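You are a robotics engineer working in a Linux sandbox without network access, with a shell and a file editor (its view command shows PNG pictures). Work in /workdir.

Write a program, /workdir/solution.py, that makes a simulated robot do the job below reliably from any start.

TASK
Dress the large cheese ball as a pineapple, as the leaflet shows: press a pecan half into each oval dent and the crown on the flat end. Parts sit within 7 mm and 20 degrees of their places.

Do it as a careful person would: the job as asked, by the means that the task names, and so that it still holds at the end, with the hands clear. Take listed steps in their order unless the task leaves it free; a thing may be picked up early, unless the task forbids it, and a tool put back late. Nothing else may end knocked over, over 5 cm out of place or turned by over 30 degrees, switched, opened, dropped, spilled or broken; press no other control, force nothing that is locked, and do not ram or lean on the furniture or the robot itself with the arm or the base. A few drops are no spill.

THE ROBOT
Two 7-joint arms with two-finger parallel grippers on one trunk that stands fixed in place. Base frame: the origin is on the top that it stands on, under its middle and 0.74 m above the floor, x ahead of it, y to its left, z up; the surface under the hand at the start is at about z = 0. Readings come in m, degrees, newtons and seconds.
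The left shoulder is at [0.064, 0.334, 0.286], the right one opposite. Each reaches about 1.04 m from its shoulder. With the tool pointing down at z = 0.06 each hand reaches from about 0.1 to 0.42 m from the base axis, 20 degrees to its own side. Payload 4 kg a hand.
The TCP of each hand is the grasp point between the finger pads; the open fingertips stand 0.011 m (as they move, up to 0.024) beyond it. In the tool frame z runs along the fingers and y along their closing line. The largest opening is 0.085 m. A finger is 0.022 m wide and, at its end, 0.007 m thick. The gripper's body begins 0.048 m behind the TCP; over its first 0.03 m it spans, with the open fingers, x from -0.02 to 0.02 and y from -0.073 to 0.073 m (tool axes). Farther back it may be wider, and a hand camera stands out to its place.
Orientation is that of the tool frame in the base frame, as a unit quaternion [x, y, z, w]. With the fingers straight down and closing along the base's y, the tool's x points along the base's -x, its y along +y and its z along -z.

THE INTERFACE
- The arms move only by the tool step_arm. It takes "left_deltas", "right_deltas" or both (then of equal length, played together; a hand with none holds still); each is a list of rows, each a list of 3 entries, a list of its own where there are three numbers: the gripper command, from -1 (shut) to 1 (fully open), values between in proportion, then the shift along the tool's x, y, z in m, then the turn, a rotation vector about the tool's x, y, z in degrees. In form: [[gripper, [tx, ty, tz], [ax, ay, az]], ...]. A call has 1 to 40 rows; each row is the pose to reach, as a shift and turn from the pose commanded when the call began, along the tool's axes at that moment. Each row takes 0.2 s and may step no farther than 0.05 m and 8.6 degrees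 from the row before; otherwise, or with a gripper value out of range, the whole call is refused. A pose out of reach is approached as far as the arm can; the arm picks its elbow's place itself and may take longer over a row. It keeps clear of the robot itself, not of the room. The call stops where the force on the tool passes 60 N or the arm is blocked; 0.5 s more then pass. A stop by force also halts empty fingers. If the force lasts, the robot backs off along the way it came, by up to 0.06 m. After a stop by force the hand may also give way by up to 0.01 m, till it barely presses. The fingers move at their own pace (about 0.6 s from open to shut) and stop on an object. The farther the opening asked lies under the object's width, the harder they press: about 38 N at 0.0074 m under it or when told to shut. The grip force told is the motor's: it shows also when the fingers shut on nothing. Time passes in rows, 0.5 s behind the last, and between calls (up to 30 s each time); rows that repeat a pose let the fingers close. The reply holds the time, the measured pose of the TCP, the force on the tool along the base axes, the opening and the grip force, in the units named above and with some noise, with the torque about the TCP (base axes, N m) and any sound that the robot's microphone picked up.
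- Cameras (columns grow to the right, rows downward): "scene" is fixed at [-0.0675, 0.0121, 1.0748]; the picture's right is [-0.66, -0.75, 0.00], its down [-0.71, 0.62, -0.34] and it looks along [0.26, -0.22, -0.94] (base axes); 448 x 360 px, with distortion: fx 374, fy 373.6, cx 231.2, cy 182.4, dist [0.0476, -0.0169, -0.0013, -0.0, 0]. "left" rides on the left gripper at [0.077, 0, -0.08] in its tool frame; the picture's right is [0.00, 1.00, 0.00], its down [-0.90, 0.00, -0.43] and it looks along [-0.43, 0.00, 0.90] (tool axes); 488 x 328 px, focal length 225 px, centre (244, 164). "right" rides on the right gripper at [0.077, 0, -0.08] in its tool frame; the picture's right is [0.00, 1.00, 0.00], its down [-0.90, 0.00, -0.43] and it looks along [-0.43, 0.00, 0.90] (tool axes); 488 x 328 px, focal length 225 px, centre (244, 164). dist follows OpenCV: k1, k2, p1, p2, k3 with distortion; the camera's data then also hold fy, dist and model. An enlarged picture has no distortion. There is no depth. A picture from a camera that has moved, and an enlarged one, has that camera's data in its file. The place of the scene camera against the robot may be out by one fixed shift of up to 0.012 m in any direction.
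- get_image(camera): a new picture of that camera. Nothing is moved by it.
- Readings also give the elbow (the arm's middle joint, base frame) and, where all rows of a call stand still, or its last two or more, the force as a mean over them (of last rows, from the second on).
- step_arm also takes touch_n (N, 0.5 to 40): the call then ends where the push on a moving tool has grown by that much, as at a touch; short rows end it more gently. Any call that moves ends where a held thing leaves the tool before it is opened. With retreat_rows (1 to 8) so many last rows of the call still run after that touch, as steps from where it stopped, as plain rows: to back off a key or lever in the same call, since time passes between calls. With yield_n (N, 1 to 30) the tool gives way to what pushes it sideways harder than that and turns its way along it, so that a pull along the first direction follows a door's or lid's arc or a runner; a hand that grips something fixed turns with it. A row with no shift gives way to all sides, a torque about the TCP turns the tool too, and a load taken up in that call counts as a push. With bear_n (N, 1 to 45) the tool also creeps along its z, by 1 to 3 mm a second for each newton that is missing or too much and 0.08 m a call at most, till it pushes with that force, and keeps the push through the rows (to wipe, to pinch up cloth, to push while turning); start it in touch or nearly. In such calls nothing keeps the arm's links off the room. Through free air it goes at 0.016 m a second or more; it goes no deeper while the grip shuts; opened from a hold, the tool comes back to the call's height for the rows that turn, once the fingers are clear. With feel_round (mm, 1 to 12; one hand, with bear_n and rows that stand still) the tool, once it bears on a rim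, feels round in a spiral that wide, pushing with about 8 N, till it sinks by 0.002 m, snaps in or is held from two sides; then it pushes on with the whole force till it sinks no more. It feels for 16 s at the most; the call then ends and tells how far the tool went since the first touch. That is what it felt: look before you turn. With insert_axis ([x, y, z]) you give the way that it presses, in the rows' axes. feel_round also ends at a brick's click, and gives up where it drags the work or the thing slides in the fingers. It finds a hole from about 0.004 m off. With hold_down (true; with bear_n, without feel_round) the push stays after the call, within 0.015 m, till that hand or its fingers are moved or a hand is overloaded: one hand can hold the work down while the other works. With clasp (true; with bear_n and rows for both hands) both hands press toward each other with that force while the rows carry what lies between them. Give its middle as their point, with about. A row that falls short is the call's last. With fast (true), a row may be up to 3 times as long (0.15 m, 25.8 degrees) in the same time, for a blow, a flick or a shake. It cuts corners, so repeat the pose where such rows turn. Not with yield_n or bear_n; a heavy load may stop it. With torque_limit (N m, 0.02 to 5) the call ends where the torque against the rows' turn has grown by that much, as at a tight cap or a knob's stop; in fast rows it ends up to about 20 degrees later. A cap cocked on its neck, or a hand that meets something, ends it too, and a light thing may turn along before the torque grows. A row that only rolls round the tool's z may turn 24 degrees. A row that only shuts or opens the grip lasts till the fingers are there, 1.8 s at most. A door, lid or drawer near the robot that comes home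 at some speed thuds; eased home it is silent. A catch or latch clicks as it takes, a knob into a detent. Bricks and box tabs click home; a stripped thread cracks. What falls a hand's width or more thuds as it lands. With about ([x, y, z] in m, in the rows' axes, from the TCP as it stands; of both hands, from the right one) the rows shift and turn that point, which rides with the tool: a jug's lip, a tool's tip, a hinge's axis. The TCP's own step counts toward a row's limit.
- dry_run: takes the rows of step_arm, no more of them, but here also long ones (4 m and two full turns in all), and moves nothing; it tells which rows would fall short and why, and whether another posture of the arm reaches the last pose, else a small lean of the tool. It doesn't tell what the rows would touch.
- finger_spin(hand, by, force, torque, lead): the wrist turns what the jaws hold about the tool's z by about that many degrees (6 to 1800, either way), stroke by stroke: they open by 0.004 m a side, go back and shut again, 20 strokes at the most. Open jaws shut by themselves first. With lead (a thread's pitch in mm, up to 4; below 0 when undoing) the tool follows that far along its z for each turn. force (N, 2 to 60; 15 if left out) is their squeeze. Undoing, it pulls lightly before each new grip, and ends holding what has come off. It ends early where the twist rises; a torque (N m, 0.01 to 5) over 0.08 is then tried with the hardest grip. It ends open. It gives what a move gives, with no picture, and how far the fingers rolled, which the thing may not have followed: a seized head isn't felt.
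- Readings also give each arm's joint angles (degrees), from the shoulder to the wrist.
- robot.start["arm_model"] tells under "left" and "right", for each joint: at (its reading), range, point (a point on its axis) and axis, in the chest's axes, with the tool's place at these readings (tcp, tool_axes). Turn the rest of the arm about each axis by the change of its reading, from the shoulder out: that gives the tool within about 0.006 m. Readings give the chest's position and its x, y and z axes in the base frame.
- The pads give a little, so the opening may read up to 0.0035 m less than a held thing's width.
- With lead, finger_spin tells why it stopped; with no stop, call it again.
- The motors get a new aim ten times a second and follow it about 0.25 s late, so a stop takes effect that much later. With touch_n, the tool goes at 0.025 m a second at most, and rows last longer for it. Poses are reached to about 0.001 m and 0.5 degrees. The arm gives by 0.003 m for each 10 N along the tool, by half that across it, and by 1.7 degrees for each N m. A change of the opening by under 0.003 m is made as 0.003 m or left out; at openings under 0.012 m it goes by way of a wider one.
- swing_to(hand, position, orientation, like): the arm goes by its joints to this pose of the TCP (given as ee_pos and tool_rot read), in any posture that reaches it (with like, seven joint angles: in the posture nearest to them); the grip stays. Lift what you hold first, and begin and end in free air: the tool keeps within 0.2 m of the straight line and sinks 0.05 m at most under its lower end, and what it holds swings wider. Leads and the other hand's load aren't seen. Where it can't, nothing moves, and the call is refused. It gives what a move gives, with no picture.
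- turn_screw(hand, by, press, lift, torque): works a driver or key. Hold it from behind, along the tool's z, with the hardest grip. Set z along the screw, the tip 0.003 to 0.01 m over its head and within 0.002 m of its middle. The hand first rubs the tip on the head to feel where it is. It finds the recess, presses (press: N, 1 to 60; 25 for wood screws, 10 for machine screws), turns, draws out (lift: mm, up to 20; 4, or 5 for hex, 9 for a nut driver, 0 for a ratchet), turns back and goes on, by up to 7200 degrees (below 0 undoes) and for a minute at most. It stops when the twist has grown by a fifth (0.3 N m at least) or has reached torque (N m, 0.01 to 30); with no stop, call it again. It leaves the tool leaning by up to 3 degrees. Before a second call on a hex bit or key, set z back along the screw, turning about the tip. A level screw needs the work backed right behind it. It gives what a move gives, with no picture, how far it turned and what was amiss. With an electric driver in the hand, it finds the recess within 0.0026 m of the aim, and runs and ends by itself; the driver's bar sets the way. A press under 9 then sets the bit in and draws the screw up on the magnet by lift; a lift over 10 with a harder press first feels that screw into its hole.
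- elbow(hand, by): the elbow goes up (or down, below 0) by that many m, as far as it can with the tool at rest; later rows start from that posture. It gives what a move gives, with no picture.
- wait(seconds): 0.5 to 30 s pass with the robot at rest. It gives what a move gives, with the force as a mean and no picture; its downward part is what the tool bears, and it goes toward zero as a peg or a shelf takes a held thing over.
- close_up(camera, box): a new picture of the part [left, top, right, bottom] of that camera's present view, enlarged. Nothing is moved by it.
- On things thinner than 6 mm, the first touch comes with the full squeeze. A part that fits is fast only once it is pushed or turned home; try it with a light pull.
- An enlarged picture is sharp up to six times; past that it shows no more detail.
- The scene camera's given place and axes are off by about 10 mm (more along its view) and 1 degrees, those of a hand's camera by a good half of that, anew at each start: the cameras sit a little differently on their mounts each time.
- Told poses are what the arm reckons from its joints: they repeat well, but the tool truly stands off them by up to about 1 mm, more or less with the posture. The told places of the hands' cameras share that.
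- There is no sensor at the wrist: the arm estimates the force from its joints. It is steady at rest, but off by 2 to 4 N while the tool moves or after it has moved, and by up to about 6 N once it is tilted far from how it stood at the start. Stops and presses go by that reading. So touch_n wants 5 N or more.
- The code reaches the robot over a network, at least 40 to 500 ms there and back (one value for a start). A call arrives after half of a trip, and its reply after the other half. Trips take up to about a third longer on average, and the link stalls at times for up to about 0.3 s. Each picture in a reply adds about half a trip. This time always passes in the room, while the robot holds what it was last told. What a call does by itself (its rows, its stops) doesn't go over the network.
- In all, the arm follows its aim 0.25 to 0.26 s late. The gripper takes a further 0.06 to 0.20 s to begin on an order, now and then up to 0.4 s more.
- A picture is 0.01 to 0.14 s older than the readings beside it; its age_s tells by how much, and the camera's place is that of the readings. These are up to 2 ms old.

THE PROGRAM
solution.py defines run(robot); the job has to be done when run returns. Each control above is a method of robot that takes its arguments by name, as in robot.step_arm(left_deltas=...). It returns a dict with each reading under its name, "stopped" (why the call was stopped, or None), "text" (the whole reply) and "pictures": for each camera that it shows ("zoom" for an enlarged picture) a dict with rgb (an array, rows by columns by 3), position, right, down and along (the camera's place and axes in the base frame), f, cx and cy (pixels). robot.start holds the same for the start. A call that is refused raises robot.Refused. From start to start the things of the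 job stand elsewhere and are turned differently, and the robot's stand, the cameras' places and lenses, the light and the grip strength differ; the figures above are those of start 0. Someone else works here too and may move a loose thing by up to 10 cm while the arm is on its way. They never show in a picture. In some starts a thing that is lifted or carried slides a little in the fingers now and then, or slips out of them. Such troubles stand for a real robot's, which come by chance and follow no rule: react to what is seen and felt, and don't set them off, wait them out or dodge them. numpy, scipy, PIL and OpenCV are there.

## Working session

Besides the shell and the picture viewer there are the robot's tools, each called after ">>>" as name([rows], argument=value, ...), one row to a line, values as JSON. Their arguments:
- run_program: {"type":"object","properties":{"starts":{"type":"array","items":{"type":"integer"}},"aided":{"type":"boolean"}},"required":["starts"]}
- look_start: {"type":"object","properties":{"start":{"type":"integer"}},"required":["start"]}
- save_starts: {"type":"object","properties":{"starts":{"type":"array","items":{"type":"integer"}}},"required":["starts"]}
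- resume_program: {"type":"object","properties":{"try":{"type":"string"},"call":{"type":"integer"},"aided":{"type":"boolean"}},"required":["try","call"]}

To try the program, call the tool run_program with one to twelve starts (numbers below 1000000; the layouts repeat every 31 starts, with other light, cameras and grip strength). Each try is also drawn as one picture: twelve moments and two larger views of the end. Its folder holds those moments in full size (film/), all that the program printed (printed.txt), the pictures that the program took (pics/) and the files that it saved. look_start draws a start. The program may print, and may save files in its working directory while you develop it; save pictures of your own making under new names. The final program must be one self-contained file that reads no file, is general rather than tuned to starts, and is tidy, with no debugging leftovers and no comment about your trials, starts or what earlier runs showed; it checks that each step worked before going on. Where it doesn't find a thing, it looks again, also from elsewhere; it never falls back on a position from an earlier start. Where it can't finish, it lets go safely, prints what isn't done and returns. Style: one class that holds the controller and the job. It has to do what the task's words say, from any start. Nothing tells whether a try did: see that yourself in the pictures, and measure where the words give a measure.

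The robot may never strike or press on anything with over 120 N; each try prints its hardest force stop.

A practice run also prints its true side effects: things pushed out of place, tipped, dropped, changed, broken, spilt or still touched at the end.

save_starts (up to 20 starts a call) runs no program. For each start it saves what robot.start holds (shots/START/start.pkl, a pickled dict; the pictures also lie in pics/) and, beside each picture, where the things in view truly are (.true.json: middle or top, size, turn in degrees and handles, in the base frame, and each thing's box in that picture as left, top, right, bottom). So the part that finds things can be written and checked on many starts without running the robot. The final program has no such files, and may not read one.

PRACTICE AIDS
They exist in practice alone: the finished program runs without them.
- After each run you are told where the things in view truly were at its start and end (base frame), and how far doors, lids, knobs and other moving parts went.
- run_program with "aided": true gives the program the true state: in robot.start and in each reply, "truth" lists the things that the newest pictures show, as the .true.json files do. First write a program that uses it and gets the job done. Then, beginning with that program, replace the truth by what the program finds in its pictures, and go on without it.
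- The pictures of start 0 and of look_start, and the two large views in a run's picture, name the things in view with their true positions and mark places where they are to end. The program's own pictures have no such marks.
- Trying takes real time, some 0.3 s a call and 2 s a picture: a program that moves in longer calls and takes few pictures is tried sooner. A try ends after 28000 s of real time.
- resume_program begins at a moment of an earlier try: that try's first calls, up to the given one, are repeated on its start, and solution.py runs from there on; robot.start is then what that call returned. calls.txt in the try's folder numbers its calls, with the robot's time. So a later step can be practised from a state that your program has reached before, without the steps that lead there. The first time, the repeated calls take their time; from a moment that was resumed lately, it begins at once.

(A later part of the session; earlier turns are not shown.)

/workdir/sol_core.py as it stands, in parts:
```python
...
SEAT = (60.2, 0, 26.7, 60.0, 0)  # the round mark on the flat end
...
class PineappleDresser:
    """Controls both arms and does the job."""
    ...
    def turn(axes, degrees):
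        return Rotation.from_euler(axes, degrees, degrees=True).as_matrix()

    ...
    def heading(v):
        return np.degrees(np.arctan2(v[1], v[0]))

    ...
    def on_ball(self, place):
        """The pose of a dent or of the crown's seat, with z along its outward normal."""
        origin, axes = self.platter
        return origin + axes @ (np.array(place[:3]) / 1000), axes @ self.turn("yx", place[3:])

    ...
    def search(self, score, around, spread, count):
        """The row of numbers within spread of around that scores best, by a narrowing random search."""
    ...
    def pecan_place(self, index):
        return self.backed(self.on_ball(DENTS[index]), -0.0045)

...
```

>>> run_program(starts=[108,77,46,101,110], aided=true)

```text
start 108: the program ran to its end; ended at 198 s after 99 calls; force stops 0; side effects: none; picture: runs/069_start108/film.png
truly, at the start (base frame, m): large cheese ball middle [0.313, -0.174, 0.029], turned -89.0 degrees; pecan half middle [0.287, 0.242, 0.011], turned 69.0 degrees; pecan half middle [0.165, -0.31, 0.005], turned 81.0 degrees; pecan half middle [0.183, -0.043, 0.005], turned -86.0 degrees; pecan half middle [0.436, -0.428, 0.005], turned -36.0 degrees; pecan half middle [0.429, 0.096, 0.005], turned 106.0 degrees; pecan half middle [0.388, -0.557, 0.01], turned 98.0 degrees; pecan half middle [0.339, 0.132, 0.013], turned 13.0 degrees; pecan half middle [0.217, -0.45, 0.011], turned 26.0 degrees; pecan half middle [0.219, 0.093, 0.013], turned -4.0 degrees; pecan half middle [0.157, -0.437, 0.005], turned 38.0 degrees; pecan half middle [0.126, 0.171, 0.005], turned -30.0 degrees; pecan half middle [0.556, -0.385, 0.005], turned 18.0 degrees; pecan half middle [0.435, 0.05, 0.005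], turned 4.0 degrees; pineapple crown middle [0.472, -0.522, 0.05], turned -104.0 degrees; leaflet middle [0.578, -0.1, 0.133], turned -93.0 degrees
truly, at the end (base frame, m): large cheese ball middle [0.313, -0.174, 0.029], turned -89.0 degrees; pecan half middle [0.165, -0.31, 0.005], turned 81.0 degrees; pecan half middle [0.183, -0.043, 0.005], turned -86.0 degrees; pecan half middle [0.436, -0.428, 0.005], turned -36.0 degrees; pecan half middle [0.429, 0.096, 0.005], turned 106.0 degrees; pecan half middle [0.388, -0.557, 0.01], turned 98.0 degrees; pecan half middle [0.339, 0.132, 0.013], turned 13.0 degrees; pecan half middle [0.312, -0.148, 0.061], turned 91.0 degrees; pecan half middle [0.219, 0.093, 0.013], turned -4.0 degrees; pecan half middle [0.157, -0.437, 0.005], turned 38.0 degrees; pecan half middle [0.126, 0.171, 0.005], turned -30.0 degrees; pecan half middle [0.556, -0.385, 0.005], turned 18.0 degrees; pecan half middle [0.271, -0.568, 0.013], turned -173.0 degrees; pineapple crown middle [0.472, -0.522, 0.05], turned -104.0 degrees; leaflet middle [0.578, -0.1, 0.133], turned -93.0 degrees; pecan board middle [0.276, 0.143, 0.004], turned -101.0 degrees
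filled {0} t 197.6

start 77: the program ran to its end; ended at 195 s after 108 calls; force stops 0; side effects: none; picture: runs/069_start77/film.png
truly, at the start (base frame, m): large cheese ball middle [0.313, -0.174, 0.029], turned -89.0 degrees; pecan half middle [0.287, 0.242, 0.011], turned 69.0 degrees; pecan half middle [0.165, -0.31, 0.005], turned 81.0 degrees; pecan half middle [0.183, -0.043, 0.005], turned -86.0 degrees; pecan half middle [0.436, -0.428, 0.005], turned -36.0 degrees; pecan half middle [0.429, 0.096, 0.005], turned 106.0 degrees; pecan half middle [0.388, -0.557, 0.01], turned 98.0 degrees; pecan half middle [0.339, 0.132, 0.013], turned 13.0 degrees; pecan half middle [0.217, -0.45, 0.011], turned 26.0 degrees; pecan half middle [0.219, 0.093, 0.013], turned -4.0 degrees; pecan half middle [0.157, -0.437, 0.005], turned 38.0 degrees; pecan half middle [0.126, 0.171, 0.005], turned -30.0 degrees; pecan half middle [0.556, -0.385, 0.005], turned 18.0 degrees; pecan half middle [0.435, 0.05, 0.005], turned 4.0 degrees; pecan half middle [0.271, -0.568, 0.013], turned -173.0 degrees; pineapple crown middle [0.472, -0.522, 0.05], turned -104.0 degrees
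truly, at the end (base frame, m): large cheese ball middle [0.313, -0.174, 0.029], turned -89.0 degrees; pecan half middle [0.165, -0.31, 0.005], turned 81.0 degrees; pecan half middle [0.183, -0.043, 0.005], turned -86.0 degrees; pecan half middle [0.388, -0.557, 0.01], turned 98.0 degrees; pecan half middle [0.339, 0.132, 0.013], turned 13.0 degrees; pecan half middle [0.312, -0.148, 0.061], turned 91.0 degrees; pecan half middle [0.219, 0.093, 0.013], turned -4.0 degrees; pecan half middle [0.157, -0.437, 0.005], turned 38.0 degrees; pecan half middle [0.126, 0.171, 0.005], turned -30.0 degrees; pecan half middle [0.435, 0.05, 0.005], turned 4.0 degrees; pecan half middle [0.271, -0.568, 0.013], turned -173.0 degrees; pineapple crown middle [0.472, -0.522, 0.05], turned -104.0 degrees; leaflet middle [0.578, -0.1, 0.133], turned -93.0 degrees; pecan board middle [0.276, 0.143, 0.004], turned -101.0 degrees; pecan board middle [0.301, -0.503, 0.004], turned -89.0 degrees
filled {0} t 194.7

start 46: the program ran to its end; ended at 181 s after 100 calls; force stops 0; side effects: none; picture: runs/069_start46/film.png
truly, at the start (base frame, m): large cheese ball middle [0.313, -0.174, 0.029], turned -89.0 degrees; pecan half middle [0.287, 0.242, 0.011], turned 69.0 degrees; pecan half middle [0.165, -0.31, 0.005], turned 81.0 degrees; pecan half middle [0.183, -0.043, 0.005], turned -86.0 degrees; pecan half middle [0.436, -0.428, 0.005], turned -36.0 degrees; pecan half middle [0.429, 0.096, 0.005], turned 106.0 degrees; pecan half middle [0.388, -0.557, 0.01], turned 98.0 degrees; pecan half middle [0.339, 0.132, 0.013], turned 13.0 degrees; pecan half middle [0.217, -0.45, 0.011], turned 26.0 degrees; pecan half middle [0.219, 0.093, 0.013], turned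 -4.0 degrees; pecan half middle [0.157, -0.437, 0.005], turned 38.0 degrees; pecan half middle [0.126, 0.171, 0.005], turned -30.0 degrees; pecan half middle [0.556, -0.385, 0.005], turned 18.0 degrees; pecan half middle [0.435, 0.05, 0.005], turned 4.0 degrees; pecan half middle [0.271, -0.568, 0.013], turned -173.0 degrees; pineapple crown middle [0.472, -0.522, 0.05], turned -104.0 degrees
truly, at the end (base frame, m): large cheese ball middle [0.313, -0.174, 0.029], turned -89.0 degrees; pecan half middle [0.165, -0.31, 0.005], turned 81.0 degrees; pecan half middle [0.183, -0.043, 0.005], turned -86.0 degrees; pecan half middle [0.436, -0.428, 0.005], turned -36.0 degrees; pecan half middle [0.387, -0.558, 0.009], turned 94.0 degrees; pecan half middle [0.339, 0.132, 0.013], turned 13.0 degrees; pecan half middle [0.312, -0.148, 0.061], turned 91.0 degrees; pecan half middle [0.219, 0.093, 0.013], turned -4.0 degrees; pecan half middle [0.157, -0.437, 0.005], turned 38.0 degrees; pecan half middle [0.126, 0.171, 0.005], turned -30.0 degrees; pecan half middle [0.556, -0.385, 0.005], turned 18.0 degrees; pecan half middle [0.435, 0.05, 0.005], turned 4.0 degrees; pecan half middle [0.27, -0.567, 0.013], turned -173.0 degrees; pineapple crown middle [0.472, -0.522, 0.05], turned -104.0 degrees; leaflet middle [0.578, -0.1, 0.133], turned -93.0 degrees; pecan board middle [0.276, 0.143, 0.004], turned -101.0 degrees
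filled {0} t 180.4

start 101: the program ran to its end; ended at 131 s after 80 calls; force stops 0; side effects: none; picture: runs/069_start101/film.png
truly, at the start (base frame, m): large cheese ball middle [0.342, -0.159, 0.029], turned -80.0 degrees; pecan half middle [0.297, 0.227, 0.013], turned 7.0 degrees; pecan half middle [0.456, -0.453, 0.005], turned 12.0 degrees; pecan half middle [0.484, 0.12, 0.005], turned -171.0 degrees; pecan half middle [0.111, -0.452, 0.005], turned -10.0 degrees; pecan half middle [0.384, 0.179, 0.005], turned -64.0 degrees; pecan half middle [0.272, -0.404, 0.013], turned 164.0 degrees; pecan half middle [0.364, 0.335, 0.005], turned -164.0 degrees; pecan half middle [0.236, -0.667, 0.005], turned -172.0 degrees; pecan half middle [0.527, 0.226, 0.005], turned -5.0 degrees; pecan half middle [0.446, -0.4, 0.005], turned 71.0 degrees; pecan half middle [0.281, -0.593, 0.009], turned 2.0 degrees; pecan half middle [0.2, -0.553, 0.013], turned -136.0 degrees; pineapple crown middle [0.383, -0.475, 0.05], turned -56.0 degrees; leaflet middle [0.598, -0.176, 0.133], turned -90.0 degrees; pecan board middle [0.235, -0.493, 0.004], turned -90.0 degrees
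truly, at the end (base frame, m): large cheese ball middle [0.342, -0.159, 0.029], turned -80.0 degrees; pecan half middle [0.297, 0.227, 0.013], turned 7.0 degrees; pecan half middle [0.456, -0.453, 0.005], turned 12.0 degrees; pecan half middle [0.111, -0.452, 0.005], turned -10.0 degrees; pecan half middle [0.384, 0.179, 0.005], turned -64.0 degrees; pecan half middle [0.272, -0.404, 0.013], turned 164.0 degrees; pecan half middle [0.364, 0.335, 0.005], turned -164.0 degrees; pecan half middle [0.236, -0.667, 0.005], turned -172.0 degrees; pecan half middle [0.338, -0.133, 0.061], turned 100.0 degrees; pecan half middle [0.149, -0.216, 0.005], turned -153.0 degrees; pecan half middle [0.281, -0.593, 0.009], turned 2.0 degrees; pecan half middle [0.183, -0.103, 0.005], turned 71.0 degrees; pecan half middle [0.2, -0.553, 0.013], turned -136.0 degrees; pineapple crown middle [0.383, -0.475, 0.05], turned -56.0 degrees; leaflet middle [0.598, -0.176, 0.133], turned -90.0 degrees; pecan board middle [0.271, 0.153, 0.004], turned -92.0 degrees
filled {0} t 131.2

start 110: the program ran to its end; ended at 160 s after 102 calls; force stops 0; side effects: none; picture: runs/069_start110/film.png
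truly, at the start (base frame, m): large cheese ball middle [0.325, -0.16, 0.029], turned -90.0 degrees; pecan half middle [0.173, -0.231, 0.005], turned 87.0 degrees; pecan half middle [0.396, -0.505, 0.005], turned -88.0 degrees; pecan half middle [0.2, 0.058, 0.005], turned 6.0 degrees; pecan half middle [0.071, -0.256, 0.005], turned 95.0 degrees; pecan half middle [0.136, -0.068, 0.005], turned -170.0 degrees; pecan half middle [0.381, -0.625, 0.005], turned 89.0 degrees; pecan half middle [0.201, 0.109, 0.013], turned -53.0 degrees; pecan half middle [0.362, -0.37, 0.005], turned -179.0 degrees; pecan half middle [0.512, 0.087, 0.005], turned -30.0 degrees; pecan half middle [0.481, -0.463, 0.005], turned -29.0 degrees; pecan half middle [0.417, 0.067, 0.005], turned -157.0 degrees; pecan half middle [0.179, -0.172, 0.005], turned -148.0 degrees; pecan half middle [0.302, 0.25, 0.013], turned 2.0 degrees; pecan half middle [0.24, -0.569, 0.013], turned -7.0 degrees; pineapple crown middle [0.388, -0.436, 0.05], turned 125.0 degrees
truly, at the end (base frame, m): large cheese ball middle [0.325, -0.16, 0.029], turned -90.0 degrees; pecan half middle [0.173, -0.231, 0.005], turned 87.0 degrees; pecan half middle [0.396, -0.505, 0.005], turned -88.0 degrees; pecan half middle [0.2, 0.058, 0.005], turned 6.0 degrees; pecan half middle [0.071, -0.256, 0.005], turned 95.0 degrees; pecan half middle [0.136, -0.068, 0.005], turned -170.0 degrees; pecan half middle [0.201, 0.109, 0.013], turned -53.0 degrees; pecan half middle [0.325, -0.133, 0.061], turned -90.0 degrees; pecan half middle [0.512, 0.087, 0.005], turned -30.0 degrees; pecan half middle [0.481, -0.463, 0.005], turned -29.0 degrees; pecan half middle [0.417, 0.067, 0.005], turned -157.0 degrees; pecan half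 middle [0.179, -0.172, 0.005], turned -148.0 degrees; pecan half middle [0.302, 0.25, 0.013], turned 2.0 degrees; pecan half middle [0.24, -0.569, 0.013], turned -7.0 degrees; pineapple crown middle [0.388, -0.436, 0.05], turned 125.0 degrees; leaflet middle [0.595, -0.218, 0.133], turned -89.0 degrees
filled {0} t 160.2
```

```bash
cd /workdir; cat src/*.py > solution.py; for d in runs/069_*; do echo $d; grep -E "===|->|take|lifted|Setback|SHIFT|put_down|in 0|Trace|Error" $d/log.txt | cut -c1-165; done
```

```text
runs/069_start101
[60 c31 p16] === dent 0
[75 c39 p19]    -> [ 0.4459 -0.4001  0.0047] yaw 70 tilt 0 flat True mis 0.42 [1, 1] true ([0.446, -0.4, 0.005], 71.0, 0)
[75 c39 p19] take right cost 0.0 gap 0.0060 w 0.0181 tilt 0 clear 0.039 
    lifted dev [-0.6  0.2 -0.2] F [-2.  -2.   0.2] w 0.0168 gf 7.7 
[110 c63 p23]    lay_in 0 True [-1.4 -0.1] [-1.1 -0.3] w 0.0203
[113 c67 p24]    in 0 True err [ 0.2 -0.4  0. ] yaw 0 mis 0.15 gr 1.000 TRUE err [-1.  1. -0.] yaw 0 tilt 0
[131 c80 p25]    in 0 True err [ 0.2 -0.4  0. ] yaw 0 mis 0.15 gr 1.000 TRUE err [-1.  1. -0.] yaw 0 tilt 0
runs/069_start108
[60 c27 p14] === dent 0
[82 c38 p18]    -> [ 0.2159 -0.4496  0.0119] yaw -155 tilt 35 flat False mis 0.52 [1, 1, 1] true ([0.217, -0.45, 0.011], 26.0, 32)
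[82 c38 p18] take right cost 1.4 gap 0.0060 w 0.0183 tilt 18 clear 0.063 
    lifted dev [-0.4  0.5  0.2] F [-0.5 -1.9  0.1] w 0.0172 gf 14.3 
[104 c45 p19] put_down
[117 c51 p19] === dent 0
[123 c56 p22]    -> [ 0.1053 -0.1583  0.0046] yaw 42 tilt 0 flat True mis 0.26 [1, 1] true ([0.106, -0.158, 0.005], 43.0, 0)
[123 c56 p22] take left cost 0.0 gap 0.0060 w 0.0181 tilt 0 clear 0.028 
    lifted dev [-0.2 -0.2  0.3] F [-1.  -1.   0.1] w 0.0168 gf 10.3 
[171 c82 p26]    lay_in 0 True [1.3 0.3] [1.2 0.3] w 0.0211
[176 c86 p27]    in 0 True err [-0.1  0.2  0. ] yaw 0 mis 0.19 gr 1.000 TRUE err [-1. -1. -0.] yaw 0 tilt 0
[197 c99 p28]    in 0 True err [-0.   0.2  0. ] yaw 0 mis 0.18 gr 1.000 TRUE err [-1. -1. -0.] yaw 0 tilt 0
runs/069_start110
[50 c27 p14] === dent 0
[58 c33 p17]    -> [ 0.362  -0.371   0.0046] yaw -179 tilt 0 flat True mis 0.18 [1, 1] true ([0.362, -0.37, 0.005], -179.0, 0)
[58 c33 p17] === dent 0
[66 c39 p20]    -> [ 0.3619 -0.3708  0.0045] yaw -179 tilt 0 flat True mis 0.19 [1, 1] true ([0.362, -0.37, 0.005], -179.0, 0)
[66 c39 p20] take right cost 0.8 gap 0.0060 w 0.0306 tilt 0 clear 0.010 
    lifted dev [ 0.2 -0.3 -0. ] F [-0.3 -0.1  0.6] w 0.0288 gf 5.6 
[90 c50 p21] put_down
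[102 c58 p21] === dent 0
[107 c63 p24]    -> [0.4188 0.1597 0.0045] yaw 90 tilt 0 flat True mis 0.20 [1, 1] true ([0.419, 0.16, 0.005], -90.0, 0)
[107 c63 p24] take right cost 0.0 gap 0.0060 w 0.0181 tilt 0 clear 0.060 
    lifted dev [-0.3  0.5 -0.2] F [ 0.7 -0.8  0.1] w 0.0168 gf 8.0 
[137 c84 p28]    lay_in 0 True [-0.9 -0.8] [-0.7 -0.6] w 0.0213
[141 c88 p29]    in 0 True err [ 0.4 -0.5  0. ] yaw -0 mis 0.19 gr 1.000 TRUE err [-2.  0. -0.] yaw -0 tilt 0
[160 c102 p30]    in 0 True err [ 0.3 -0.5  0. ] yaw -0 mis 0.18 gr 1.000 TRUE err [-2.  0. -0.] yaw -0 tilt 0
runs/069_start46
[52 c27 p14] === dent 0
[76 c39 p18]    -> [ 0.2158 -0.4491  0.0118] yaw 25 tilt 36 flat False mis 0.28 [1, 1, 1] true ([0.217, -0.45, 0.011], 26.0, 32)
[76 c39 p18] take right cost 1.3 gap 0.0060 w 0.0184 tilt 18 clear 0.064 
    lifted dev [0.  0.1 0.4] F [-1.3 -0.5 -0.4] w 0.0176 gf 11.2 
[99 c47 p19] put_down
[110 c53 p19] === dent 0
[114 c58 p22]    -> [ 0.141  -0.1592  0.0045] yaw 45 tilt 0 flat True mis 0.18 [1, 1] true ([0.141, -0.16, 0.005], 46.0, 0)
[114 c58 p22] take left cost 0.0 gap 0.0060 w 0.0181 tilt 0 clear 0.038 
    lifted dev [0.2 0.6 0.8] F [ 1.5 -0.3  0.6] w 0.0168 gf 9.5 
[156 c82 p26]    lay_in 0 True [ 1.2 -0.5] [ 1.1 -0.6] w 0.0212
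[160 c86 p27]    in 0 True err [-0.3 -0.6  0. ] yaw 0 mis 0.17 gr 1.000 TRUE err [-1. -1. -0.] yaw 0 tilt 0
[180 c100 p28]    in 0 True err [-0.3 -0.6  0. ] yaw 0 mis 0.16 gr 1.000 TRUE err [-1. -1. -0.] yaw 0 tilt 0
runs/069_start77
[55 c27 p14] === dent 0
[70 c35 p17]    -> [ 0.216  -0.4501  0.0122] yaw 24 tilt 40 flat False mis 0.39 [1, 1] true ([0.217, -0.45, 0.011], 26.0, 32)
[70 c35 p17] take right cost 1.5 gap 0.0060 w 0.0183 tilt 18 clear 0.064 
Setback: it is not under the hand.
[84 c39 p19] === dent 0
[92 c46 p23]    -> [ 0.2173 -0.4491  0.0105] yaw 32 tilt 28 flat False mis 0.45 [1, 1, 1] true ([0.217, -0.45, 0.011], 26.0, 32)
[92 c46 p23] take right cost 3.0 gap 0.0060 w 0.0182 tilt 30 clear 0.043 
    lifted dev [-0.7  0.3  0.1] F [ 0.8  0.1 -0.1] w 0.0172 gf 11.6 
[112 c53 p24] put_down
[122 c59 p24] === dent 0
[127 c64 p27]    -> [ 0.1025 -0.1629  0.0043] yaw 34 tilt 0 flat True mis 0.26 [1, 1] true ([0.103, -0.163, 0.005], 35.0, 0)
[127 c64 p27] take left cost 0.0 gap 0.0060 w 0.0181 tilt 0 clear 0.025 
    lifted dev [-0.   0.2  0. ] F [-2.4  0.8 -0.5] w 0.0168 gf 11.1 
[170 c90 p31]    lay_in 0 True [ 1.8 -0.8] [ 1.8 -0.7] w 0.02
[174 c94 p32]    in 0 True err [ 0.5 -0.6  0. ] yaw -0 mis 0.18 gr 1.000 TRUE err [-1. -1. -0.] yaw 0 tilt 0
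[194 c108 p33]    in 0 True err [ 0.3 -0.7  0. ] yaw -0 mis 0.18 gr 1.000 TRUE err [-1. -1. -0.] yaw 0 tilt 0
```

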